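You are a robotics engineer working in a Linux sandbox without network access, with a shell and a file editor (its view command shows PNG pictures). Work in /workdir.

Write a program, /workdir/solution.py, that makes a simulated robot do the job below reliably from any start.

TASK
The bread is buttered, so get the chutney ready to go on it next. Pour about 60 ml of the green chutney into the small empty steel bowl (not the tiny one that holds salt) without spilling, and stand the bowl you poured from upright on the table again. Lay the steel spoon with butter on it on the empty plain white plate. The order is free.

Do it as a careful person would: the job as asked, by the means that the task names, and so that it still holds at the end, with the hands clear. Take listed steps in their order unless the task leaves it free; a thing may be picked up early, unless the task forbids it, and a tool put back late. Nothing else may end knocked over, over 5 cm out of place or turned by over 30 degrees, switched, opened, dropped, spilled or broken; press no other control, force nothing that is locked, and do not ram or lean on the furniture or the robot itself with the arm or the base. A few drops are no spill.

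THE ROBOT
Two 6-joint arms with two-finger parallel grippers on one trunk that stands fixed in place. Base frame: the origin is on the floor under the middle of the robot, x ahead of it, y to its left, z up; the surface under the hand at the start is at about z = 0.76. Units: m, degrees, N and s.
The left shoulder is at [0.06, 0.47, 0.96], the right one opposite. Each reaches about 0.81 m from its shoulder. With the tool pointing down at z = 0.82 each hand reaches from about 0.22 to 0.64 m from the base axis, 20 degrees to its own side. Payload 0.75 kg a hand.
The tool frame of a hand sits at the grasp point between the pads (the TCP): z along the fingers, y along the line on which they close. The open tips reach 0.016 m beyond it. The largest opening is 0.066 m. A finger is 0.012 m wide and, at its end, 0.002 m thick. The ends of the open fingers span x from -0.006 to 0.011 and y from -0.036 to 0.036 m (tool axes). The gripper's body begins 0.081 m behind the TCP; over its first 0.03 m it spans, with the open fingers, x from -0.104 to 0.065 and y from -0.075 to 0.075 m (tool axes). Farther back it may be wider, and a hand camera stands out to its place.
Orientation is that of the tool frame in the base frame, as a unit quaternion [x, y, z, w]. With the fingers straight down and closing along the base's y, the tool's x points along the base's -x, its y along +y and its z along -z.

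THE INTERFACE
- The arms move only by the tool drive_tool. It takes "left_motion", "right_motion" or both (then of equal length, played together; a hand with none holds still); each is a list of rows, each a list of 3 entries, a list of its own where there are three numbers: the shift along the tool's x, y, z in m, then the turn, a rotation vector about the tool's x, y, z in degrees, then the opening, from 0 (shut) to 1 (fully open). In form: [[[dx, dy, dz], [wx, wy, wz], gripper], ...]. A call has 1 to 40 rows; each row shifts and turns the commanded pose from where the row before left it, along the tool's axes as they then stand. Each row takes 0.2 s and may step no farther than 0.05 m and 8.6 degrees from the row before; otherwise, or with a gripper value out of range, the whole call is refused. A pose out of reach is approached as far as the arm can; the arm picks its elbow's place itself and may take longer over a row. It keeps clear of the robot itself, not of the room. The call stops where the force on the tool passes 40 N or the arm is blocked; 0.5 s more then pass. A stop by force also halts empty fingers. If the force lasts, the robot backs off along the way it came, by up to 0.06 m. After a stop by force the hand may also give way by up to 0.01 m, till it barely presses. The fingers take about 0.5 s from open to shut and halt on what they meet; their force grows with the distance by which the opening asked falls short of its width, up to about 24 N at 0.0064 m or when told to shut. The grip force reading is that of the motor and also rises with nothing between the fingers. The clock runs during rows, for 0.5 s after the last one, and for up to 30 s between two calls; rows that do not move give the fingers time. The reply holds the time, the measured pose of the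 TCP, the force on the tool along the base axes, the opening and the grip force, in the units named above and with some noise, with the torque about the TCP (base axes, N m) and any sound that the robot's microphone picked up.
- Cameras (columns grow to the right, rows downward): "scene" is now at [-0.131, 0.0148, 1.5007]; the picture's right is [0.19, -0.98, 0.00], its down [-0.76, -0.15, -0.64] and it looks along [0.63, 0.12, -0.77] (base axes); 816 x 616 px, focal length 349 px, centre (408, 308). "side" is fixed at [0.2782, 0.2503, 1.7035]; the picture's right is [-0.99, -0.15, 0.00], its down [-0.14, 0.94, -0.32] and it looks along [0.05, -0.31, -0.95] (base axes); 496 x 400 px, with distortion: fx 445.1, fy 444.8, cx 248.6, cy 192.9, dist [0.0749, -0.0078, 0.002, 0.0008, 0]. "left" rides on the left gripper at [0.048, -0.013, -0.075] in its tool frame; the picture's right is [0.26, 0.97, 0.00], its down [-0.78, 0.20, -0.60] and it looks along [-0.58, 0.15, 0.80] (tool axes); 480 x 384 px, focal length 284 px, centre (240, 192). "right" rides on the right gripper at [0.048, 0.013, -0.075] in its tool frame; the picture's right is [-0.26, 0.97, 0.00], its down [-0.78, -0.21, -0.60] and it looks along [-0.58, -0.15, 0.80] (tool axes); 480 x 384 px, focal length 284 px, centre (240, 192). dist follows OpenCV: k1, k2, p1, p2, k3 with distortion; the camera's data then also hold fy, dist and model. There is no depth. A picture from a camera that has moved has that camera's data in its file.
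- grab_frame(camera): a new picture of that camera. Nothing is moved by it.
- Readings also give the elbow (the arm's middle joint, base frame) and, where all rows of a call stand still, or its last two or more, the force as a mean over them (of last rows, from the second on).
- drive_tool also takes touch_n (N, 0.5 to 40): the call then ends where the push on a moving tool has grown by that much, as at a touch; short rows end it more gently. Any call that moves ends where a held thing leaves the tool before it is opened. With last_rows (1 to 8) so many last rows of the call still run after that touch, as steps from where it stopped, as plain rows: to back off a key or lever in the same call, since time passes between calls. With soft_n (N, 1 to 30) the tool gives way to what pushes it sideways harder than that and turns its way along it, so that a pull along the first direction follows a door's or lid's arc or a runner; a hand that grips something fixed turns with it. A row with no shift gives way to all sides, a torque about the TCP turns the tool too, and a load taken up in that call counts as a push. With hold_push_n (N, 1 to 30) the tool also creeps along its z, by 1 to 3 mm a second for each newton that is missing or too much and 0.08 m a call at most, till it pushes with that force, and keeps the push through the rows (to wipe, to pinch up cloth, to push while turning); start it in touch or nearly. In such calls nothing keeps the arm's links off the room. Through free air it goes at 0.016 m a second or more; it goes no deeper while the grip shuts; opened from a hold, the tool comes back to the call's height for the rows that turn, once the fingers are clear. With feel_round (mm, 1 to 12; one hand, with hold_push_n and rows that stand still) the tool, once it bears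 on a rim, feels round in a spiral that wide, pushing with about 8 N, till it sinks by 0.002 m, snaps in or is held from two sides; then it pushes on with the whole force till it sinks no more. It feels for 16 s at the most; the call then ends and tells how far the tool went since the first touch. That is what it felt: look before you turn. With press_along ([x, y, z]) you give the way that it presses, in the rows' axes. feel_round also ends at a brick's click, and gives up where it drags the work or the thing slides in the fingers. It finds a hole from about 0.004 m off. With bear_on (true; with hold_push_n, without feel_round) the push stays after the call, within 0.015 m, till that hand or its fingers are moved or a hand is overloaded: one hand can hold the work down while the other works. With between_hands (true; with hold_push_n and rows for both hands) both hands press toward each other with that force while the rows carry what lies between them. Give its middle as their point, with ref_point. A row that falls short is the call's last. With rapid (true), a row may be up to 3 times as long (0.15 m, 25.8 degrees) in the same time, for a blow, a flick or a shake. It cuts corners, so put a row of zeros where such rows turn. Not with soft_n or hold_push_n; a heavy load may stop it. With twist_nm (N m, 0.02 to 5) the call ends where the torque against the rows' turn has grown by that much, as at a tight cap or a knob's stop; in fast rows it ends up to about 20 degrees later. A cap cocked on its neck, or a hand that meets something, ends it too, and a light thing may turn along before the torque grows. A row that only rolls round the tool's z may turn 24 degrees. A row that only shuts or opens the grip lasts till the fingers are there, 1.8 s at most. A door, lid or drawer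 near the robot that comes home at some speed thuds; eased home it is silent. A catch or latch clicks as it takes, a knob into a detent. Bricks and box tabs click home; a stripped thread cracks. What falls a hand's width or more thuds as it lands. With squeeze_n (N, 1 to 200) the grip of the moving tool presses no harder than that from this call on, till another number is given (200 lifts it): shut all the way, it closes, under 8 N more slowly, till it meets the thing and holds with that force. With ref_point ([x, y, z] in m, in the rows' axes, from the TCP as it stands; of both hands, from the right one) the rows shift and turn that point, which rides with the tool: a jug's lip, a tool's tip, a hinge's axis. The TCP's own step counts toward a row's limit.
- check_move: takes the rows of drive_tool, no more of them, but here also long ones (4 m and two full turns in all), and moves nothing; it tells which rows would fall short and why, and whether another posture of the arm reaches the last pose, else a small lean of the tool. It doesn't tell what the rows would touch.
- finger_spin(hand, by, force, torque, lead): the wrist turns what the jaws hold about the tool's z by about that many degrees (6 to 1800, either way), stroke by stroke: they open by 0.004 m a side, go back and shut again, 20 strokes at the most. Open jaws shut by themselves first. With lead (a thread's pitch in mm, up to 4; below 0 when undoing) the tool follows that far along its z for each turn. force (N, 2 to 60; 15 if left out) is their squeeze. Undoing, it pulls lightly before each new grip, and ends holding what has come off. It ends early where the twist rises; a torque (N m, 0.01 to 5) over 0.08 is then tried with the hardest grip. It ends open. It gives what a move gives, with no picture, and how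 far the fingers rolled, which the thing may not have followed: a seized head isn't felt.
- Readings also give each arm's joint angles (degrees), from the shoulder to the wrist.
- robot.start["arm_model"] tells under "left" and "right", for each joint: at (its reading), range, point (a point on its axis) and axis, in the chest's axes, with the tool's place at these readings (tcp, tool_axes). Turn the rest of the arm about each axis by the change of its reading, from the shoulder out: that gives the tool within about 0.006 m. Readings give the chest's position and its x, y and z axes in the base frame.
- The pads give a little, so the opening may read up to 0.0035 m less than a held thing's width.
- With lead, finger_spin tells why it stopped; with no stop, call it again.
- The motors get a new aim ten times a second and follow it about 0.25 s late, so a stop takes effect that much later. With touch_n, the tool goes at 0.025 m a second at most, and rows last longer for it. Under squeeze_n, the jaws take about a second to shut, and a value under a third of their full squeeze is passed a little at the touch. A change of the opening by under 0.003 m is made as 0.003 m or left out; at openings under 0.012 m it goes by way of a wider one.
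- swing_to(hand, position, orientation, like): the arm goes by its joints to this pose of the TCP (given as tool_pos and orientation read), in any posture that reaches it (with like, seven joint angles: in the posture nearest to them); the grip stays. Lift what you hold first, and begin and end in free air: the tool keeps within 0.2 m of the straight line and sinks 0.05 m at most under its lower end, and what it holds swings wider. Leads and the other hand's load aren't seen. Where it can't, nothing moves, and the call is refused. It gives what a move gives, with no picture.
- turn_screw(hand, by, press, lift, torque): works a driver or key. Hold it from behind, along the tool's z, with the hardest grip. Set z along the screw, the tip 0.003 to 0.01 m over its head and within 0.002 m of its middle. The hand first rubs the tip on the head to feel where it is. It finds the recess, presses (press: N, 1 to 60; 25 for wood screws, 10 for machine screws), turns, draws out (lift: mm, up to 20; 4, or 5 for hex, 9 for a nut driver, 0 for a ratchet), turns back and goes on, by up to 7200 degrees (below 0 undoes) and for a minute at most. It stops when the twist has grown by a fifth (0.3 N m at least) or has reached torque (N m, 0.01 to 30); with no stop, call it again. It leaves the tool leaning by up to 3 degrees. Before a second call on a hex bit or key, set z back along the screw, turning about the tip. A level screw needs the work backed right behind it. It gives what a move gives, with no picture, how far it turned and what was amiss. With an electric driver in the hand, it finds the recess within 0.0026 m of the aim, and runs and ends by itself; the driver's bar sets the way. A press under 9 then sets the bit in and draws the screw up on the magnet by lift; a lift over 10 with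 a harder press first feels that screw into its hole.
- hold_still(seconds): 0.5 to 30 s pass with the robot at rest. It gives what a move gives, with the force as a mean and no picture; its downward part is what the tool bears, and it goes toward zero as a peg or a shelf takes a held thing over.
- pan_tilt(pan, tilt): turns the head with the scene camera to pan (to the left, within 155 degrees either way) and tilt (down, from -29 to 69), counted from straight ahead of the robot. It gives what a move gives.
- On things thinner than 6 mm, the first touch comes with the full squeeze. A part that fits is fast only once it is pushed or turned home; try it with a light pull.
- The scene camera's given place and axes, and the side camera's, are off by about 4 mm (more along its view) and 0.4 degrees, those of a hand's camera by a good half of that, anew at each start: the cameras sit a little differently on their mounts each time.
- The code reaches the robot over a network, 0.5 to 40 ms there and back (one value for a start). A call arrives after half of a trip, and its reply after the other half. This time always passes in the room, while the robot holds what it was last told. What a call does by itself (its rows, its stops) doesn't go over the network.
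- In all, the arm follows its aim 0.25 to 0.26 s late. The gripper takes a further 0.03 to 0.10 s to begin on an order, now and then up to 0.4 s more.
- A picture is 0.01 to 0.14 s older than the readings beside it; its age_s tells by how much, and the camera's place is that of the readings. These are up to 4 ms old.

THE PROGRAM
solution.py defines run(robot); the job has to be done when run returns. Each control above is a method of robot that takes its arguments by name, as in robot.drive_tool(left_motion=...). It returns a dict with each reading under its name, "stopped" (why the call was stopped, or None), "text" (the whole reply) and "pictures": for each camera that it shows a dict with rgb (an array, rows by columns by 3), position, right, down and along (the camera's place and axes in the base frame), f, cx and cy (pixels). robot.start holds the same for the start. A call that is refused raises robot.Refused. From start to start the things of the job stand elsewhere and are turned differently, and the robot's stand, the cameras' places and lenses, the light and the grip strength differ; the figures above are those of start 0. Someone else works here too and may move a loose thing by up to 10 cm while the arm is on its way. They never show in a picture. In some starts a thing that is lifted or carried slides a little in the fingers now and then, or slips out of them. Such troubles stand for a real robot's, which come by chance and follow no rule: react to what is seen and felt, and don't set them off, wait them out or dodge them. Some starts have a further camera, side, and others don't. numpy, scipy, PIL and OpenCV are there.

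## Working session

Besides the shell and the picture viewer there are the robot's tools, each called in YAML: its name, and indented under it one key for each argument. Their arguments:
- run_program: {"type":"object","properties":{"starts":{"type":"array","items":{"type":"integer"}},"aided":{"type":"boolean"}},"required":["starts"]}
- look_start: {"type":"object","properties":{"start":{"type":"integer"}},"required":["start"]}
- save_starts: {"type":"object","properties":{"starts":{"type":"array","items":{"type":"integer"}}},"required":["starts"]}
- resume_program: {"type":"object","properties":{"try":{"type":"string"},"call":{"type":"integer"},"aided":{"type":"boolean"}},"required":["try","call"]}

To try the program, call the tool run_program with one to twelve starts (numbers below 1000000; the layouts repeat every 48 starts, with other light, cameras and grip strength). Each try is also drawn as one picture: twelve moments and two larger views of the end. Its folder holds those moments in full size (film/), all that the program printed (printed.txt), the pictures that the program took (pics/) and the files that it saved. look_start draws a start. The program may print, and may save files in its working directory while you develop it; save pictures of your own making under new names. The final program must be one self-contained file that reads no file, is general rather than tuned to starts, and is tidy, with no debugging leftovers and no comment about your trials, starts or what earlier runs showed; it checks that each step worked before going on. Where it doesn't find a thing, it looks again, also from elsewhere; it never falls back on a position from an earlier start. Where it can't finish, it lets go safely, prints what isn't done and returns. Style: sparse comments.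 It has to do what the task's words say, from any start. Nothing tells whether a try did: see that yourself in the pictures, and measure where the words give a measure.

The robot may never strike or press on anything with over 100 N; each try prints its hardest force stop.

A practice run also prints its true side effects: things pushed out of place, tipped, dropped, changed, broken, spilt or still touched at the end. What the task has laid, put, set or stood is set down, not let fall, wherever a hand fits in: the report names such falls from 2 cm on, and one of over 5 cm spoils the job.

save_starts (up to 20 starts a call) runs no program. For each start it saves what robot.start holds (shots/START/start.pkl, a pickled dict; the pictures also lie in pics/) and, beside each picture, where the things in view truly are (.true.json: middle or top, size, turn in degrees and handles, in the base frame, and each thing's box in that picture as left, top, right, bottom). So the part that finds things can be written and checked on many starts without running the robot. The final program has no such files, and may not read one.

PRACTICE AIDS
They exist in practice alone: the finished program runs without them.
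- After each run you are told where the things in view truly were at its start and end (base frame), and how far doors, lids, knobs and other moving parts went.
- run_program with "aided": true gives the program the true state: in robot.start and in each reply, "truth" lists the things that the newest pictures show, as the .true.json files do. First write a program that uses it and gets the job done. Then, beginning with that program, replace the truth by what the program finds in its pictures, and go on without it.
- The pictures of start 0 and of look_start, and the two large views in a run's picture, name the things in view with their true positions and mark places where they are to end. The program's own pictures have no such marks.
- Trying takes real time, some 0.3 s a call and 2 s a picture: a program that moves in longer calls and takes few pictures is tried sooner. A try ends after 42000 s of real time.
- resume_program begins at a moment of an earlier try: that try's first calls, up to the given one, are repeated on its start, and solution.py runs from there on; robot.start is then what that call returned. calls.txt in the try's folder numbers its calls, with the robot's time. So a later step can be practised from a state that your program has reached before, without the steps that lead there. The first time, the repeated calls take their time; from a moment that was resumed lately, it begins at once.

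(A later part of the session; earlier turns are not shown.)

```bash
cd /workdir; cp -r src src_026; python tools/brief.py 026_start{4,2,3,5,8,9,10,11} | grep -v "^spoon plan\|LOOK 0 " | sed 's/ true tilt [0-9]*//; s/ tilt [0-9.]*$//; s/LOOK [0-9]* tilt //'
```

```text
===== 026_start4
chutney plan right -4.9 dir 165 [-2.2 -0.8 -0.5 -1.4 35 104 ]
25 lip [14 11 69] w 0.0046 held 0.79 off [3.7 3 3.9] angle 1.2
33 lip [3 -4 56] w 0.0046 held 0.81 off [-1.1 -1.4 2.4] angle 0.6
45 lip [7 -5 43] w 0.0046 held 0.71 off [2.3 -4.9 3.9] angle 1.3
  pour: 48:0#4[4,1,33]w0.0045 54:7 57:14 60:28 60:36 61:38 62:38 63:38 65:42 65:45 66:48 68:48 69:48 70:48 71:48 72:48 74:54 33:62#22[9,-0,53]
Done: about 62 ml poured.
===== 026_start2
chutney plan right -6.8 dir 150 [-3.8 -1.1 -0.5 -1.4 60 104 ]
25 lip [9 28 71] w 0.0044 held 0.69 off [-0.8 21.4 9 ] angle 3.5
33 lip [5 1 45] w 0.0044 held 0.83 off [-0.2 -0.7 -3.8] angle 0.1
45 lip [1 5 35] w 0.0044 held 0.82 off [-2.1 1.8 -3.1] angle 0.9
  pour: 48:0#4[4,4,31]w0.0044 57:1 60:17w0.0048 33:24w0.0044 54:24 57:24 59:23 62:32 62:39 63:42 64:42 65:44 66:44 68:44 69:47 70:51 70:54#22[-1,7,21] 33:56#23[4,-2,64]
Done: about 56 ml poured.
===== 026_start3
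chutney plan right -4.6 dir 150 [-2.1 -0.7 -0.5 -1.4 9 104 ]
25 lip [-15 7 34] w 0.0043 held 0.89 off [-22 -15.1 -27.1] angle 16.4
33 lip [2 -2 51] w 0.0039 held 0.9 off [-1 0.1 -1.8] angle 0.9
45 lip [3 -1 34] w 0.0039 held 0.83 off [-1.1 -3.1 1 ] angle 0.4
  pour: 48:0#4[1,7,28]w0.0039#6[1,2,32] 57:5#7[1,7,26] 60:21 60:31#9[1,2,30] 61:29 63:29 65:31 67:39 67:42#14[1,7,24] 68:44 70:44 71:44 72:42 73:48 74:53 33:56
Done: about 56 ml poured.
===== 026_start5
chutney plan right -9.4 dir 150 [-5.7 -1.9 -0.5 -1.4 60 104 ]
25 lip [-11 9 64] w 0.0048 held 0.74 off [-19.5 -2 4 ] angle 3.5
33 lip [4 5 45] w 0.0048 held 0.78 off [-2.2 1.9 -1.3] angle 1.6
45 lip [3 3 35] w 0.0048 held 0.73 off [-0.8 -0.4 -0.9] angle 1.6
  pour: 48:0#4[3,10,24]w0.0048 54:1 57:12 60:16 63:25 63:35 64:38 65:42#12[4,5,21] 65:42 66:42 68:42 69:41 70:41 71:45 72:51 72:53 33:57
Done: about 57 ml poured.
===== 026_start8
chutney plan right -5.8 dir 150 [-3 -0.9 -0.5 -1.4 34 104 ]
25 lip [8 5 63] w 0.004 held 0.83 off [0.8 -2.7 2 ] angle 3.5
33 lip [5 -2 52] w 0.004 held 0.84 off [1 -0.9 1.9] angle 0.6
45 lip [7 -1 39] w 0.004 held 0.81 off [3 -2.2 2.8] angle 0.9
  pour: 48:0#4[6,1,34]w0.004 60:2 63:0 69:15#11[8,-4,33] 72:25 72:25 75:25 77:25 80:36 80:44 80:45 82:45 83:47 84:47 85:45#22[13,-6,33] 86:48 88:51 89:53 33:54#26[1,4,52]
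Done: about 54 ml poured.
===== 026_start9
chutney plan right -4.2 dir 150 [-1.7 -0.7 -0.5 -1.4 9 104 ]
25 lip [16 19 64] w 0.0046 held 0.83 off [5.9 8.7 -0.9] angle 0.5
33 lip [7 -1 53] w 0.0046 held 0.85 off [1 -0.6 0.8] angle 0.4
45 lip [6 -2 42] w 0.0046 held 0.68 off [3.2 -2.8 2.4] angle 1.8
  pour: 48:0#4[3,7,36]w0.0046 54:7 57:31 57:35 58:39 58:41 59:41 60:41 62:41 63:41 64:41 65:47 65:51 66:51 67:53 33:57w0.0041
Done: about 57 ml poured.
===== 026_start10
chutney plan right -4.9 dir 150 [-2.2 -0.8 -0.5 -1.4 9 104 ]
25 lip [-5 15 64] w 0.004 held 0.82 off [-13.6 4.5 0.4] angle 1.2
33 lip [4 1 51] w 0.004 held 0.85 off [-1.6 -0.9 0.2] angle 0.4
45 lip [2 -0 37] w 0.004 held 0.8 off [-2.5 -1.1 0.3] angle 0.5
  pour: 48:0#4[3,3,30]w0.004 57:7 60:23 60:27 61:27 63:27 65:28 68:36 68:36 70:36 71:36 72:36#17[1,-4,27] 74:42 74:50#19[2,2,24] 75:51w0.0036 33:59w0.004
Done: about 59 ml poured.
===== 026_start11
chutney plan right -9.8 relay [0.46 -0.04 0.868]
chutney plan left -5.6 dir 210 [-2.6 -1.2 -0.5 -1.4 47 104 ]
25 lip [10 -6 67] w 0.0046 held 0.73 off [-3.3 -1.7 1.4] angle 1.8
33 lip [10 2 54] w 0.0046 held 0.66 off [2 1.7 0 ] angle 0.4
45 lip [14 3 40] w 0.0046 held 0.72 off [3.9 1.4 -0.5] angle 0.8
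  pour: 48:0#4[6,-1,34]w0.0046 57:4 60:10 63:16 66:21 66:20 69:28 70:42 70:42 71:41 72:42 74:44 75:44 76:44 77:51 77:51 79:51 80:53 33:57
Done: about 57 ml poured.
```

```bash
cd /workdir; ls; wc -l src/*.py; cat tools/build.sh
```

```text
out
pics
runs
shots
solution.py
src
src_026
start0
tools
   16 src/e10.py
   23 src/e11.py
   34 src/e12.py
    3 src/e13.py
   31 src/e2.py
   45 src/e3.py
   50 src/e4.py
   13 src/e5.py
   17 src/e6.py
   23 src/e7.py
   32 src/e8.py
   29 src/e9.py
   29 src/e_dump.py
   94 src/lib0.py
   17 src/lib1.py
  202 src/p1_base.py
  291 src/p2_sight.py
  170 src/p3_arm.py
  250 src/p4_plan.py
  317 src/p5_job.py
 1686 total
#!/bin/bash
# build.sh: solution.py with debug lines; build.sh final: without them
cd /workdir && python - "$@" <<'P'
import glob,sys,re
full='\n\n'.join(open(f).read().rstrip('\n')+'\n' for f in sorted(glob.glob('src/p[0-9]_*.py')))
open('/workdir/out/full.py','w').write(full)
clean=re.sub(r'\n{4,}','\n\n\n','\n'.join(l for l in full.split('\n') if not l.endswith('#D')))
open('/workdir/out/clean.py','w').write(clean)
open('/workdir/solution.py','w').write(clean if sys.argv[1:]==['final'] else full)
compile(clean,'clean','exec'); compile(full,'full','exec')
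P
```

```bash
cd /workdir; cat src/p1_base.py src/p3_arm.py
```

```text
"""Lay the butter spoon on the white plate and pour about 60 ml of chutney into the empty steel bowl."""
import itertools
from types import SimpleNamespace

import cv2
import numpy as np
from scipy.ndimage import distance_transform_edt, map_coordinates, maximum_filter1d
from scipy.optimize import least_squares
from scipy.spatial.transform import Rotation

UP = np.array([0.0, 0.0, 1.0])
FLAT = np.array([1.0, 1.0, 0.0])
TABLE = 0.76
HANDS = ("right", "left")
SIDE = {"right": 1, "left": -1}
OTHER = {"right": "left", "left": "right"}

# Round things: outer radius, height of the rim, depth of the inner floor.
SOURCE = SimpleNamespace(radius=0.0495, height=0.044, floor=0.038)
DIP = SimpleNamespace(radius=0.0388, height=0.036, floor=0.030)
PLATE = SimpleNamespace(radius=0.0993, height=0.020)
# Both bowls' wall: share of the radius against share of the height below the rim.
WALL = ([0, 0.05, 0.2, 0.39, 0.45, 0.64, 0.83, 1], [0.95, 0.915, 0.907, 0.895, 0.885, 0.84, 0.763, 0.66])
WANTED_ML = 60.0
VERBOSE, TRUTH = True, {}  #D
np.set_printoptions(precision=4, suppress=True, linewidth=200)  #D


class Setback(Exception):
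    """A step did not work; the scene has to be looked at again."""


# ---------------------------------------------------------------- geometry

def unit(v):
    return np.asarray(v, float) / np.linalg.norm(v)


def turn(axis, degrees):
    K, a = np.cross(np.eye(3), unit(axis)), np.radians(degrees)[..., None, None]
    return np.eye(3) + np.sin(a) * K + (1 - np.cos(a)) * (K @ K)


def yaw(degrees):
    return turn(UP, degrees)


def nod(degrees):
    return turn([0, 1, 0], degrees)


def rotvec(R):
    return Rotation.from_matrix(R).as_rotvec()


def heading(degrees):
    a = np.radians(degrees)
    return np.stack([np.cos(a), np.sin(a), 0 * a], -1)


def azimuth(v):
    return np.degrees(np.arctan2(v[..., 1], v[..., 0]))


def wrap(degrees):
    return (degrees + 180) % 360 - 180


def apart(a, b):
    return float(np.hypot(a[0] - b[0], a[1] - b[1]))


def at_height(p, z):
    return np.array([p[0], p[1], z])


def between(a, b):
    """The least rotation that takes direction a to direction b."""
    w = np.cross(a, b)
    return turn(w, np.degrees(np.arctan2(np.linalg.norm(w), a @ b))) if np.linalg.norm(w) > 1e-9 else np.eye(3)


def frame(p, R):
    T = np.zeros(np.broadcast_shapes(np.shape(p)[:-1], np.shape(R)[:-2]) + (4, 4))
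    T[..., :3, :3], T[..., :3, 3], T[..., 3, 3] = R, p, 1
    return T


def shifted(T, v):
    return frame(T[..., :3, 3] + v, T[..., :3, :3])


def withdrawn(T, distance):
    return shifted(T, -distance * T[..., :3, 2])


def place(T, points):
    return np.asarray(points) @ np.swapaxes(T[..., :3, :3], -1, -2) + T[..., None, :3, 3]


def gap(A, B):
    """Distance and angle between two poses."""
    return np.linalg.norm(B[:3, 3] - A[:3, 3]), np.degrees(np.linalg.norm(rotvec(A[:3, :3].T @ B[:3, :3])))


def line(A, B, step=0.025, degrees=6.0):
    """Poses from A (left out) to B."""
    far, angle = gap(A, B)
    n = int(max(1, np.ceil(far / step), np.ceil(angle / degrees)))
    s = np.arange(1, n + 1)[:, None] / n
    R = A[:3, :3] @ Rotation.from_rotvec(s * rotvec(A[:3, :3].T @ B[:3, :3])).as_matrix()
    return frame(A[:3, 3] + s * (B[:3, 3] - A[:3, 3]), R)


def polyline(poses, step=0.025, degrees=6.0):
    return np.concatenate([line(a, b, step, degrees) for a, b in zip(poses, poses[1:])])


def fingers_down(direction, pitch):
    """Tool axes with the fingers swung by pitch from straight down toward the given azimuth."""
    return yaw(direction) @ nod(180 - np.asarray(pitch, float))


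def wall_radius(bowl, depth):
    return bowl.radius * np.interp(np.asarray(depth) / bowl.height, *WALL)


def volume_ml(bowl, depth):
    """Content of a bowl that is filled to this depth below its rim."""
    d = np.linspace(min(depth, bowl.floor), bowl.floor, 40)
    return float(np.mean(np.pi * wall_radius(bowl, d) ** 2) * (d[-1] - d[0]) * 1e6)


# ---------------------------------------------------------------- arms

UPPER_ARM, FOREARM, HAND_LENGTH, ELBOW_KINK = 0.3059, 0.300, 0.200, 11.31
# Balls that cover the hand behind its fingertips: x, y, z, radius in tool axes.
HAND_BALLS = np.array(
    [[0, y, -0.1, 0.026] for y in (-0.056, -0.028, 0, 0.028, 0.056)]
    + [[0.004, y, -0.058, 0.022] for y in (-0.032, 0.032)]
    + [[0.052, 0, -0.088, 0.018], [-0.045, 0, -0.125, 0.026], [-0.082, 0, -0.108, 0.032],
       [0, 0, -0.14, 0.036], [0, 0, -0.195, 0.04]])
FINGER_BALLS = np.array([[0.002, y, z, 0.014] for y in (-0.03, 0, 0.03) for z in (0.003, -0.025)])


class Kinematics:
    """Joints are waist, shoulder, elbow, forearm roll, wrist bend and hand roll, in degrees."""

    def __init__(self, hand, start):
        self.side = SIDE[hand]
        self.shoulder = np.array(start["arm_model"][hand]["point"][1]) + start["chest position"]
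        picture, R = start["pictures"][hand], Rotation.from_quat(start[hand + "_orientation"]).as_matrix()
        self.lens = (np.array(picture["position"]) - start[hand + "_tool_pos"]) @ R
        self.lens_axes = R.T @ np.transpose([picture[k] for k in ("right", "down", "along")])
        self.field = 0.92 * np.array([picture["cx"], picture["cy"]]) / picture["f"]

    def elbow(self, q):
        return self.shoulder + UPPER_ARM * (yaw(q[..., 0]) @ nod(q[..., 1] + ELBOW_KINK))[..., 2]

    def forward(self, q):
        F = yaw(q[..., 0]) @ nod(q[..., 1] + q[..., 2])
        R = F @ yaw(q[..., 3]) @ nod(q[..., 4]) @ yaw(q[..., 5])
        return frame(self.elbow(q) + FOREARM * F[..., 2] + HAND_LENGTH * R[..., 2], R)

    def inverse(self, T):
        """Joint angles with the wrist bent forward; the elbow is straight where T is out of reach."""
        w = T[..., :3, 3] - HAND_LENGTH * T[..., :3, 2] - self.shoulder
        bend = np.arccos(np.clip(((w ** 2).sum(-1) - UPPER_ARM ** 2 - FOREARM ** 2) / (2 * UPPER_ARM * FOREARM), -1, 1))
        upper = np.degrees(np.arctan2(np.hypot(w[..., 0], w[..., 1]), w[..., 2])
                           - np.arctan2(FOREARM * np.sin(bend), UPPER_ARM + FOREARM * np.cos(bend)))
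        bend = np.degrees(bend)
        M = np.swapaxes(yaw(azimuth(w)) @ nod(upper + bend), -1, -2) @ T[..., :3, :3]
        wrist = np.degrees([np.arctan2(M[..., 1, 2], M[..., 0, 2]), np.arccos(np.clip(M[..., 2, 2], -1, 1)),
                            np.arctan2(M[..., 2, 1], -M[..., 2, 0])])
        return np.stack([azimuth(w), upper - ELBOW_KINK, bend + ELBOW_KINK, *wrist], -1)

    def ease(self, T):
        """Degrees to spare in the tightest joint. A nearly straight elbow or wrist counts as a limit."""
        q = self.inverse(T)
        return np.min([120 - abs(q[..., 0]), 69 - q[..., 1], q[..., 1] + 60, (q[..., 2] - 42) / 2, 170 - q[..., 2],
                       165 - abs(q[..., 3]), q[..., 4] - 8, 120 - q[..., 4], 165 - abs(q[..., 5])], 0)

    def balls(self, T, fingers=False):
        """Centres and radii of the balls that cover hand and forearm."""
        own = np.vstack([HAND_BALLS, FINGER_BALLS]) if fingers else HAND_BALLS
        wrist = (T[..., :3, 3] - HAND_LENGTH * T[..., :3, 2])[..., None, :]
        along = np.array([[0.15], [0.32], [0.5], [0.7], [1.0]])
        forearm = wrist + along * (self.elbow(self.inverse(T))[..., None, :] - wrist)
        return np.concatenate([place(T, own[:, :3]), forearm], -2), np.r_[own[:, 3], np.full(len(along), 0.04)]

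    def sees(self, T, points):
        """Whether the points are in the hand camera's picture and clear of the open fingers."""
        rays = (points - T[..., None, :3, 3]) @ T[..., :3, :3] - self.lens
        crossing = self.lens + rays * self.lens[0] / np.maximum(-rays[..., :1], 1e-6)
        ahead = rays @ self.lens_axes
        return (abs(ahead[..., :2]) < self.field * ahead[..., 2:]).all(-1) & ((crossing[..., 2] > 0.024) | (abs(crossing[..., 1]) < 0.026))


import builtins  #D
def print(*a, **k):  #D
    if __name__ == 'full': return builtins.print(*a, **k)  #D
    with open('log.txt', 'a') as f: builtins.print(*a, **k, file=f)  #D
# ---------------------------------------------------------------- driving

PARKED = np.array([0.0, -25, 112, 0, 90, 0])
JOINT_LIMITS = np.array([[-150, -90, 20, -175, 1, -175], [150, 70, 175, 175, 125, 175]])
# The joints stick: by so many degrees the aim has to run ahead of each, turning back and turning forth.
LEADS = np.array([[-0.15, -1.2, -0.4, -0.3, -0.5, -0.2], [0.15, 0.6, 0.3, 0.3, 0.2, 0.2]])
LEAD_SPREAD = np.array([0.4, 0.6, 1.0, 1.0, 0.8, 1.0])


def spacing(balls, others):
    """The least gap between each of some sets of balls and all of the others."""
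    (a, ra), (b, rb) = balls, others
    b, rb = b.reshape(-1, 3), np.broadcast_to(rb, b.shape[:-1]).ravel()
    squares = (a ** 2).sum(-1)[..., None] + (b ** 2).sum(-1) - 2 * a @ b.T
    return (np.sqrt(np.maximum(squares, 0)) - ra[:, None] - rb).min((-2, -1))


def snapshot(robot, name):
    reply = robot.grab_frame(camera=name)  #D
    if 'truth' in reply: TRUTH.update({t['name']: t for t in reply['truth']})  #D
    if reply: return Camera(reply["pictures"][name])  #D
    return Camera(robot.grab_frame(camera=name)["pictures"][name])


def burden(q):
    """The shoulder lags more when it lifts an arm that is stretched out."""
    factors = np.ones((2, 6))
    factors[0, 1] += max(q[1], 0) / 55
    return factors


class Arm(Kinematics):
    """Poses are true ones: skew is the turn from the tool as it is read to the tool as its camera shows it to be."""

    def __init__(self, robot, hand):
        super().__init__(hand, robot.start)
        self.robot, self.hand, self.reading = robot, hand, robot.start
        self.skew, self.opening, self.leads = np.eye(3), 1.0, LEADS.copy()
        self.aim = self.read()

    def read(self):
        return frame(self.reading[self.hand + "_tool_pos"], Rotation.from_quat(self.reading[self.hand + "_orientation"]).as_matrix())

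    def pose(self):
        T = self.read()
        return frame(T[:3, 3], self.skew @ T[:3, :3])

    def joints(self, T):
        return self.inverse(frame(T[..., :3, 3], self.skew.T @ T[..., :3, :3]))

    def width(self):
        return self.reading[self.hand + "_grip_width"]

    def look(self):
        camera, tip = snapshot(self.robot, self.hand), self.pose()[:3, 3]
        camera.position, camera.axes = tip + self.skew @ (camera.position - tip), self.skew @ camera.axes
        return camera

    def level_by(self, centre, normal):
        """Takes the skew from the axis of a standing bowl; gives the bowl's corrected place."""
        R, tip = between(normal, UP), self.pose()[:3, 3]
        self.skew = R @ self.skew
        return tip + R @ (centre - tip)

    def drive(self, aims, **options):
        for first in range(0, len(aims), 40):
            rows = []
            for T in aims[first:first + 40]:
                step, self.aim = np.linalg.inv(self.aim) @ T, T
                rows.append([step[:3, 3].tolist(), np.degrees(rotvec(step[:3, :3])).tolist(), self.opening])
            try:
                self.reading = self.robot.drive_tool(**{self.hand + "_motion": rows}, **options)
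            except self.robot.Refused as refusal:
                self.aim = self.read()
                raise Setback(f"a move of the {self.hand} arm was refused: {refusal}")
            self.check_arrival()

    def check_arrival(self):
        far, angle = gap(self.aim, self.read())
        if self.reading["stopped"] or far > 0.08 or angle > 15:
            self.aim = self.read()
            raise Setback(f"the {self.hand} arm was stopped: {self.reading['stopped'] or 'it fell short'}")

    def follow(self, path):
        """Goes through these joint angles, leading each joint by what it lagged when it last turned that way."""
        before = self.inverse(self.read())
        lead, ways, aims = self.inverse(self.aim) - before, np.full(6, -1), []
        for q in path:
            turning = abs(q - before) > 0.08
            ways = np.where(turning, q > before, ways)
            lead = np.where(turning, (self.leads * burden(q))[ways, range(6)], lead)
            before = np.where(turning, q, before)
            aims.append(self.forward(np.clip(q + lead, *JOINT_LIMITS)))
        try:
            self.drive(polyline([self.aim, *aims], 0.048, 8.4))
        except Setback:
            if not self.strained():
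                raise
            ahead = min(abs(path - self.inverse(self.read())).max(1).argmin() + 2, len(path) - 1)
            self.swing(aims[ahead])
            if ahead + 1 < len(path):
                self.follow(path[ahead + 1:])
            return
        q = self.inverse(self.read())
        lag = np.clip(self.inverse(self.aim) - q, LEADS[0] * burden(q)[0] - LEAD_SPREAD, LEADS[1] + LEAD_SPREAD)
        if VERBOSE and abs(self.inverse(self.aim) - q - lag).max() > 0.3: print('   resync', np.round(self.inverse(self.aim) - q - lag, 1))  #D
        self.aim = self.forward(q + lag)
        self.leads = np.where(ways == [[0], [1]], np.clip(lag / burden(q), LEADS - LEAD_SPREAD, LEADS + LEAD_SPREAD), self.leads)
        if VERBOSE: print('   t', self.reading['time_s'], self.hand, len(path), 'miss', np.round((self.read() - self.forward(path[-1]))[:3, 3] * 1e3, 1), 'q', np.round(q), 'lead', np.round(self.inverse(self.aim) - q, 1), 'F', round(np.linalg.norm(self.reading[self.hand + '_wrist_force'])), 'w', self.width())  #D

    def strained(self):
        """Whether a stop came from the joints' friction, which a nearly straight arm reads as a large level force."""
        return ("force" in (self.reading["stopped"] or "") and self.inverse(self.read())[2] < 62
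                and abs(self.reading[self.hand + "_wrist_force"][2]) < 12)

    def swing(self, T):
        print('   SWING', np.round(self.inverse(self.read())), np.round(self.inverse(T)))  #D
        try:
            self.reading = self.robot.swing_to(hand=self.hand, position=T[:3, 3].tolist(), like=self.reading[self.hand + "_joint angles"],
                                               orientation=Rotation.from_matrix(T[:3, :3]).as_quat().tolist())
        except self.robot.Refused as refusal:
            raise Setback(f"a swing of the {self.hand} arm was refused: {refusal}")
        self.aim = T
        self.check_arrival()

    def trace(self, poses, step=0.012, degrees=3.0):
        self.follow(self.joints(polyline([self.pose(), *poses], step, degrees)))

    def settle(self, T, tolerance=0.003, step=0.012):
        for _ in range(3):
            self.trace([T], step)
            if gap(self.pose(), T)[0] < tolerance:
                break

    def rise(self, height):
        self.trace([shifted(self.pose(), height * UP)], 0.008)

    def touch_down(self):
        self.drive([self.aim] * 14, hold_push_n=2, press_along=(self.read()[:3, :3].T @ -UP).tolist())
        self.aim = frame(at_height(self.aim[:3, 3], self.read()[2, 3] - 0.007), self.aim[:3, :3])

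    def grip(self, opening):
        self.opening = opening
        self.drive([self.aim])

    def wait(self, seconds):
        self.reading = self.robot.hold_still(seconds=seconds)

    def travel(self, T, scene, other):
        """Goes through free air, arching as high as the things on the table and the other arm ask."""
        start, end = self.inverse(self.read()), self.joints(T)

        def sweep(raised, n):
            s = np.linspace(0, 1, n + 1)[1:, None]
            return start + s * (end - start) + raised * np.sin(np.pi * s).clip(0) ** 0.6 * [0, -1, 0, 0, 0.5, 0]

        def room(raised):
            balls = self.balls(self.forward(sweep(raised, 24)[1:-2]), fingers=True)
            free = spacing(balls, other.balls(other.pose(), fingers=True))
            return min(free.min(), scene.room(*balls, scene.rounds()).min() if scene else 1, 0.05)

        raised = max((0, 8, 16, 24, 32), key=room)
        if room(raised) < 0.03: print('travel', self.hand, np.round([room(r) for r in (0, 8, 16, 24, 32)], 3))  #D
        self.follow(sweep(raised, int(2 + (abs(end - start) * [1.5, 1.5, 1, 1, 1, 0.7]).max() / 4 + raised / 2)))

    def park(self, scene, other, waist=0):
        self.skew, self.opening = np.eye(3), 1.0
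        T = self.forward(PARKED + [waist * self.side, 0, 0, 0, 0, 0])
        if gap(self.pose(), T)[0] > 0.03:
            self.travel(T, scene, other)
```

```bash
cd /workdir; cat src/p2_sight.py
```

```text
# ---------------------------------------------------------------- sight

CELL = 0.002
# The spoon's half width along its length, from the end of the handle to the tip.
SPOON_OUTLINE = ([-0.092, -0.085, -0.07, -0.04, -0.01, 0.015, 0.024, 0.035, 0.05, 0.065, 0.08, 0.092],
                 [0.004, 0.008, 0.009, 0.0075, 0.005, 0.004, 0.008, 0.017, 0.021, 0.0195, 0.013, 0.002])
SPOON_HEIGHT, BUTTER_AT, PLATE_WELL = 0.009, 0.07, 0.009


def ramp(x, low, high):
    return np.clip((x - low) / (high - low), 0, 1)


def sample(image, uv):
    return map_coordinates(image, [uv[..., 1], uv[..., 0]], order=1, cval=np.nan)


def circle(centre, normal, radius, n):
    return centre + radius * heading(np.arange(n) * 360 / n) @ between(UP, normal).T


def offsets(reach):
    g = np.arange(-round(reach / CELL), round(reach / CELL) + 1) * CELL
    return np.meshgrid(g, g, indexing="ij")


def mean_under(image, mask):
    return cv2.filter2D(image, -1, (mask / mask.sum()).astype(np.float32), borderType=cv2.BORDER_REPLICATE)


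class Camera:
    def __init__(self, picture):
        self.position = np.array(picture["position"], float)
        self.axes = Rotation.from_matrix(np.transpose([picture[k] for k in ("right", "down", "along")])).as_matrix()
        self.focal, self.centre = picture["f"], np.array([picture["cx"], picture["cy"]]) - 0.5
        self.rgb = np.asarray(picture["rgb"], np.float32)
        r, g, b = np.moveaxis(cv2.GaussianBlur(self.rgb, (0, 0), 0.7), -1, 0)
        self.red = (r - g) / (r + g + 20)
        self.green = (g - np.maximum(r, b)) / (g + 20)
        self.blue = (b - np.maximum(r, g)) / (b + 20)
        self.yellow = (np.minimum(r, g) - b - abs(r - g)) / (g + 20)
        self.light = np.maximum(r, np.maximum(g, b))
        self.wood = ramp(self.red, 0.06, 0.22)

    def pixels(self, points):
        q = (np.asarray(points) - self.position) @ self.axes
        return q[..., :2] / np.maximum(q[..., 2:], 1e-3) * self.focal + self.centre

    def rays(self, uv):
        return np.concatenate([(uv - self.centre) / self.focal, np.ones_like(uv[..., :1])], -1) @ self.axes.T

    def hit(self, uv, point, normal):
        rays = self.rays(uv)
        return self.position + rays * ((point - self.position) @ normal / (rays @ normal))[..., None]

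    def at(self, image, points):
        return sample(image, self.pixels(points))


class TopView:
    """A picture seen as if from straight above, over a rectangle of the table."""

    def __init__(self, camera, low, high):
        self.camera, self.low = camera, np.array(low[:2])
        self.x, self.y = np.meshgrid(np.arange(low[0], high[0], CELL), np.arange(low[1], high[1], CELL), indexing="ij")

    def of(self, image, z, unseen=0.5):
        uv = self.camera.pixels(np.stack([self.x, self.y, np.full_like(self.x, z)], -1)).astype(np.float32)
        return cv2.remap(image.astype(np.float32), uv, None, cv2.INTER_LINEAR, borderValue=unseen)

    def peak(self, score, z):
        i = np.unravel_index(np.argmax(score), score.shape)
        return float(score[i]), np.array([self.x[i], self.y[i], z])

    def near(self, point, radius):
        return np.hypot(self.x - point[0], self.y - point[1]) < radius

    def relative_to(self, T):
        return np.moveaxis((np.stack([self.x, self.y], -1) - T[:2, 3]) @ T[:2, :2], -1, 0)

    def find_round(self, thing, filling=None):
        """The middle of the rim of a round thing, which shows as a disc of its size on the red wood."""
        z = TABLE + thing.height
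        r = np.hypot(*offsets(thing.radius + 0.01)) - thing.radius
        wood = self.of(self.camera.wood, z)
        score = mean_under(wood, abs(r - 0.005) < 0.002) - mean_under(wood, abs(r + 0.003) < 0.002)
        score -= mean_under(wood, r < -0.005)
        if filling is not None:
            score -= 1 - ramp(mean_under(self.of(filling, z, 0), r < -0.012), 0.2, 0.7)
        score, middle = self.peak(score, z)
        if VERBOSE: print('round', thing.radius, round(score, 2), middle)  #D
        return middle if score > 0.5 else None

    def find_spoon(self, directions, plate, z=TABLE + SPOON_HEIGHT, least=0.55, within=True):
        """The pose of the spoon on the wood or on the plate, x toward its buttered tip."""
        camera = self.camera
        ground = self.of(np.where(camera.light < 30, 0.5, camera.wood), z)
        if plate is not None and (dish := self.near(plate, PLATE.radius + 0.004)).any():
            light = self.of(camera.light, z)
            white = ramp(light / np.median(light[dish]), 0.65, 0.9) * (1 - self.of(ramp(camera.yellow, 0.05, 0.15), z))
            ground = np.maximum(ground, white * dish).astype(np.float32)
        butter = self.of(ramp(camera.yellow, 0.05, 0.2), z, 0)
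        x, y = offsets(0.104)
        found = []
        for direction in directions:
            c, s, _ = heading(direction)
            u, v = c * x + s * y, c * y - s * x
            beyond = abs(v) - np.interp(u, *SPOON_OUTLINE)
            score = 0.3 * mean_under(butter, np.hypot(u - BUTTER_AT, v) < 0.012)
            for part in (abs(u + 0.038) < 0.052, abs(u - 0.056) < 0.034):
                score += 0.5 * (mean_under(ground, part & (abs(beyond - 0.006) < 0.003)) - mean_under(ground, part & (beyond < 0)))
            found.append((*self.peak(score * within, z), direction))
        score, middle, direction = max(found, key=lambda f: f[0])
        if VERBOSE: print('spoon score', round(score, 2), middle, direction)  #D
        return frame(middle, yaw(direction)) if score > least else None


def fit_rim(camera, bowl, centre, normal=UP, search=60, lifted=False):
    """Middle and axis of a bowl's rim near the given pose, and the share of it that was seen.

    A standing bowl ends where the wood begins. Of the lifted one, the edge of its green inside is taken.
    """
    outside, radius = (1 - ramp(camera.green, 0, 0.3), wall_radius(bowl, 0.002)) if lifted else (ramp(camera.red, 0, 0.35), bowl.radius)
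    # Ratios of colours tell an edge from a shadow, but only their plain difference puts it in the right place.
    contrast = cv2.GaussianBlur(camera.rgb[..., 2 if lifted else 0] - camera.rgb[..., 1], (0, 0), 0.5)
    around, filling = ramp(outside, 0.17, 0.63), ramp(camera.green, 0.06, 0.16) * (bowl is SOURCE)
    g = np.arange(-search, search + 1, 2.0)
    shifts = np.stack(np.meshgrid(g, g), -1).reshape(-1, 1, 2)
    fits = []
    for scale in (0.86, 0.93, 1, 1.07, 1.15):
        c = camera.position + (centre - camera.position) * scale
        outer, inner = (sample(around, camera.pixels(circle(c, normal, radius * k, 48)) + shifts) for k in (1.07, 0.94))
        score = np.nan_to_num(outer - inner).mean(1)
        score += 0.5 * np.nan_to_num(sample(filling, camera.pixels(circle(c, normal, radius * 0.7, 16)) + shifts)).mean(1)
        ray = unit(camera.rays(camera.pixels(c) + shifts[score.argmax(), 0]))
        guess = camera.position + ray * np.linalg.norm(c - camera.position)
        fits += [snap_circle(camera, outside, contrast, radius, guess, normal, widths) for widths in ((12, 8, 5, 3, 2.5), (5, 3, 3, 2.5))]
    FITS[:] = fits  #D
    return max(fits, key=lambda fit: fit[2])


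def snap_circle(camera, outside, contrast, radius, centre, normal, widths):
    """Draws a circle in space onto the edge near it, which is sought within ever fewer pixels."""
    x, across = np.r_[centre, 0, 0], between(UP, normal)[:, :2]

    def axis(x):
        return unit(normal + across @ x[3:])

    def misfit(x):
        spokes = camera.hit(edge, x[:3], axis(x)) - x[:3]
        on_rim = x[:3] + radius * spokes / np.linalg.norm(spokes, axis=1, keepdims=True)
        return np.r_[((camera.pixels(on_rim) - edge) * outward).sum(1), x[3:] / 0.1]

    for width in widths:
        uv = camera.pixels(circle(x[:3], axis(x), radius, 120))
        outward = (np.roll(uv, -1, 0) - np.roll(uv, 1, 0)) @ [[0, -1], [1, 0]]
        outward /= np.linalg.norm(outward, axis=1, keepdims=True) * np.sign(((uv - uv.mean(0)) * outward).sum())
        probes = uv[:, None] + np.arange(-width - 1.5, width + 1.51, 0.25)[:, None] * outward[:, None]
        profiles = sample(outside, probes)
        step = np.nan_to_num(profiles[:, 12:] - profiles[:, :-12])
        seen = step.max(1) > 0.34
        if width <= 3:
            profiles = sample(contrast, probes)
            step = np.nan_to_num(profiles[:, 9:-3] - profiles[:, 3:-9])
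        if seen.sum() < 15:
            return centre, normal, 0.0
        edge, outward = probes[np.arange(len(uv)), step.argmax(1) + 6][seen], outward[seen]
        fit = least_squares(misfit, x, loss="cauchy", f_scale=max(0.5, width / 6), x_scale=[1e-3] * 3 + [1e-2] * 2, ftol=1e-4)
        x = fit.x
    return x[:3], axis(x), float(np.exp(-(fit.fun[:-2] / 0.9) ** 2).sum() / len(uv))


FITS = []  #D


class Scene:
    """Where the things of the job stand, and how much room everything else leaves."""

    def __init__(self, camera, setbacks=0):
        self.setbacks = setbacks
        top = self.top = TopView(camera, (0.16, -0.7), (0.86, 0.7))
        self.source = top.find_round(SOURCE, ramp(camera.green, 0.08, 0.2))
        self.dip = top.find_round(DIP)
        self.plate = top.find_round(PLATE, (camera.light > 110) & (abs(camera.red) < 0.08) & (camera.yellow < 0.1))
        self.spoon = top.find_spoon(range(0, 360, 10), self.plate)
        if self.spoon is not None:
            z = TABLE + SPOON_HEIGHT + PLATE_WELL * (self.plate is not None and apart(self.spoon[:3, 3], self.plate) < PLATE.radius)
            self.spoon = spoon_near(camera, frame(at_height(self.spoon[:3, 3], z), self.spoon[:3, :3]), self.plate, 8, 0.5)

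        # One view gives no heights, so each kind of colour stands for the tallest thing that has it.
        wood_red = np.median(camera.red[camera.wood > 0.9]) if (camera.wood > 0.9).any() else 0.3
        kinds = [(camera.wood < 0.4, 0.02, 0.036, 0.024), (camera.blue > 0.25, 0.05, 0.075, 0.04),
                 ((camera.light < 70) & (camera.wood < 0.2), 0.09, 0.14, 0.09), (camera.red > wood_red + 0.16, 0.14, 0.21, 0.03)]
        own = top.x < 0.235
        for middle, thing in ((self.source, SOURCE), (self.dip, DIP), (self.plate, PLATE)):
            if middle is not None:
                own |= top.near(middle + (middle - camera.position) * FLAT * (thing.height - 0.02) / 0.72, thing.radius + 0.004)
        if self.spoon is not None:
            own |= top.near(place(self.spoon, [[0.056, 0, 0]])[0], 0.038)
        self.layers = []
        for colour, seen_at, height, least in kinds:
            mask = ((top.of(colour, TABLE + seen_at, 0) > 0.5) & ~own).astype(np.uint8)
            mask = cv2.morphologyEx(mask, cv2.MORPH_OPEN, (np.hypot(*offsets(least / 2)) <= least / 2).astype(np.uint8))
            if mask.any():
                self.layers.append((TABLE + height, CELL * distance_transform_edt(mask == 0)))

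    def whim(self, count):
        """Chance additions to so many scores, so that a way that has failed is not planned again and again."""
        return min(self.setbacks, 4) * np.random.default_rng(self.setbacks).uniform(-0.5, 0.5, count)

    def vacated(self, name, camera):
        """Whether a later picture shows bare wood where this thing stood."""
        top, at = self.top, getattr(self, name)
        if name == "spoon":
            u, v = top.relative_to(at)
            z, covered = at[2, 3], abs(v) < np.interp(u, *SPOON_OUTLINE, left=0, right=0)
        else:
            z, covered = at[2], top.near(at, {"source": SOURCE, "dip": DIP, "plate": PLATE}[name].radius)
        bared = covered & (top.of(top.camera.wood, z) < 0.2) & (top.of(camera.wood, z) > 0.8)
        print('   vacated', name, round(bared.sum() * CELL ** 2 * 1e4, 1), 'cm2')  #D
        return bared.sum() * CELL ** 2 > 4e-4

    def rounds(self, *left_out):
        """Middle of the top and radius of the things of the job, as far as they were found."""
        things = {"source": (self.source, SOURCE.radius), "dip": (self.dip, DIP.radius), "plate": (self.plate, PLATE.radius),
                  "spoon": (None if self.spoon is None else place(self.spoon, [[0.058, 0, 0.012]])[0], 0.032)}
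        return [thing for name, thing in things.items() if name not in left_out and thing[0] is not None]

    def columns(self, points, rounds):
        """The top of each obstacle and the points' distance from it along the table."""
        cell = np.clip(np.rint((points[..., :2] - self.top.low) / CELL).astype(int), 0, np.array(self.top.x.shape) - 1)
        return ([(height, distance[cell[..., 0], cell[..., 1]]) for height, distance in self.layers]
                + [(middle[2], np.linalg.norm((points - middle)[..., :2], axis=-1) - radius) for middle, radius in rounds])

    def bare(self, points, rounds):
        """How far the table is bare around each point."""
        return np.min([distance for _, distance in self.columns(points, rounds)] + [points[..., 0] - 0.25], 0)

    def room(self, centres, radii, rounds):
        """The least clearance of each set of balls."""
        free = centres[..., 2] - TABLE
        for height, distance in self.columns(centres, rounds):
            free = np.minimum(free, np.hypot(np.maximum(distance, 0), np.maximum(centres[..., 2] - height, 0)))
        return (free - radii).min(-1)


def spoon_near(camera, guess, plate, degrees, least):
    top = TopView(camera, guess[:3, 3] - 0.16, guess[:3, 3] + 0.16)
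    along, aside = abs(top.relative_to(guess))
    directions = azimuth(guess[:3, 0]) + np.arange(-degrees, degrees + 1, 2)
    return top.find_spoon(directions, plate, guess[2, 3], least, (along < 0.05) & (aside < 0.03))


def hidden(eyes, points, balls):
    """For each eye and point, whether one of the balls is in between."""
    centres, radii = balls
    sights = points - eyes[:, None]
    length = np.linalg.norm(sights, axis=-1, keepdims=True)
    to_ball = centres - eyes[:, None]
    along = sights / length @ np.swapaxes(to_ball, -1, -2)
    return (((to_ball ** 2).sum(-1)[:, None] - along ** 2 < radii ** 2) & (along > 0) & (along < length)).any(-1)


def poured_ml(camera, rim, in_the_way):
    """The chutney in the steel bowl, from the line on its wall where the dull mirror image meets the brighter surface."""
    angles = np.linspace(-75, 75, 51)
    depths = np.arange(0.003, DIP.floor + 0.004, 0.0004)
    wall = (rim + wall_radius(DIP, depths)[:, None, None] * heading(azimuth(rim - camera.position) + angles)
            - depths[:, None, None] * UP)
    seen = np.linalg.norm(camera.hit(camera.pixels(wall), rim, UP) - rim, axis=-1) < 0.9 * DIP.radius
    seen &= ~hidden(camera.position[None], wall.reshape(-1, 3), in_the_way).reshape(seen.shape)
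    green = ramp(np.nan_to_num(camera.at(camera.green, wall)), 0.06, 0.16)
    if (green * seen).sum() < 0.1 * seen.sum():
        return 0.0
    # Against the light the surface begins with a glint, and the shade below that must not count as a second edge.
    glow = np.nan_to_num(camera.at(camera.rgb[..., 1], wall))
    glow[:4] = glow[4]
    glow, green = np.log(maximum_filter1d(glow, 13, 0, origin=6) + 10), maximum_filter1d(green, 15, 0, origin=-7)
    step = np.clip(glow[6:] - glow[:-6], 0, 0.3) * green[6:] * seen[6:] * seen[:-6]
    step = cv2.GaussianBlur(step, (1, 0), 0, sigmaY=1.2)
    # The thick chutney lies as a heap, so its line may slope to the side and toward the camera.
    depth, aside, ahead = np.reshape(np.meshgrid(depths[3:-3], np.linspace(-0.009, 0.009, 19), np.linspace(-0.012, 0.006, 10)), (3, -1, 1))
    lines = depth + aside * np.sin(np.radians(angles)) + ahead * (np.cos(np.radians(angles)) - 0.5)
    cells = np.stack(np.broadcast_arrays(np.arange(len(angles)), (lines - depths[3]) / 0.0004), -1)
    strength = np.nan_to_num(sample(step, cells)).mean(1) * (1 - 18 * np.hypot(aside, ahead)[:, 0])
    best = strength.argmax()
    LINE[:] = [angles, lines[best], strength[best]]  #D
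    return volume_ml(DIP, depth[best, 0]) if strength[best] > 0.035 else None


LINE = [0, 0, 0]  #D
```

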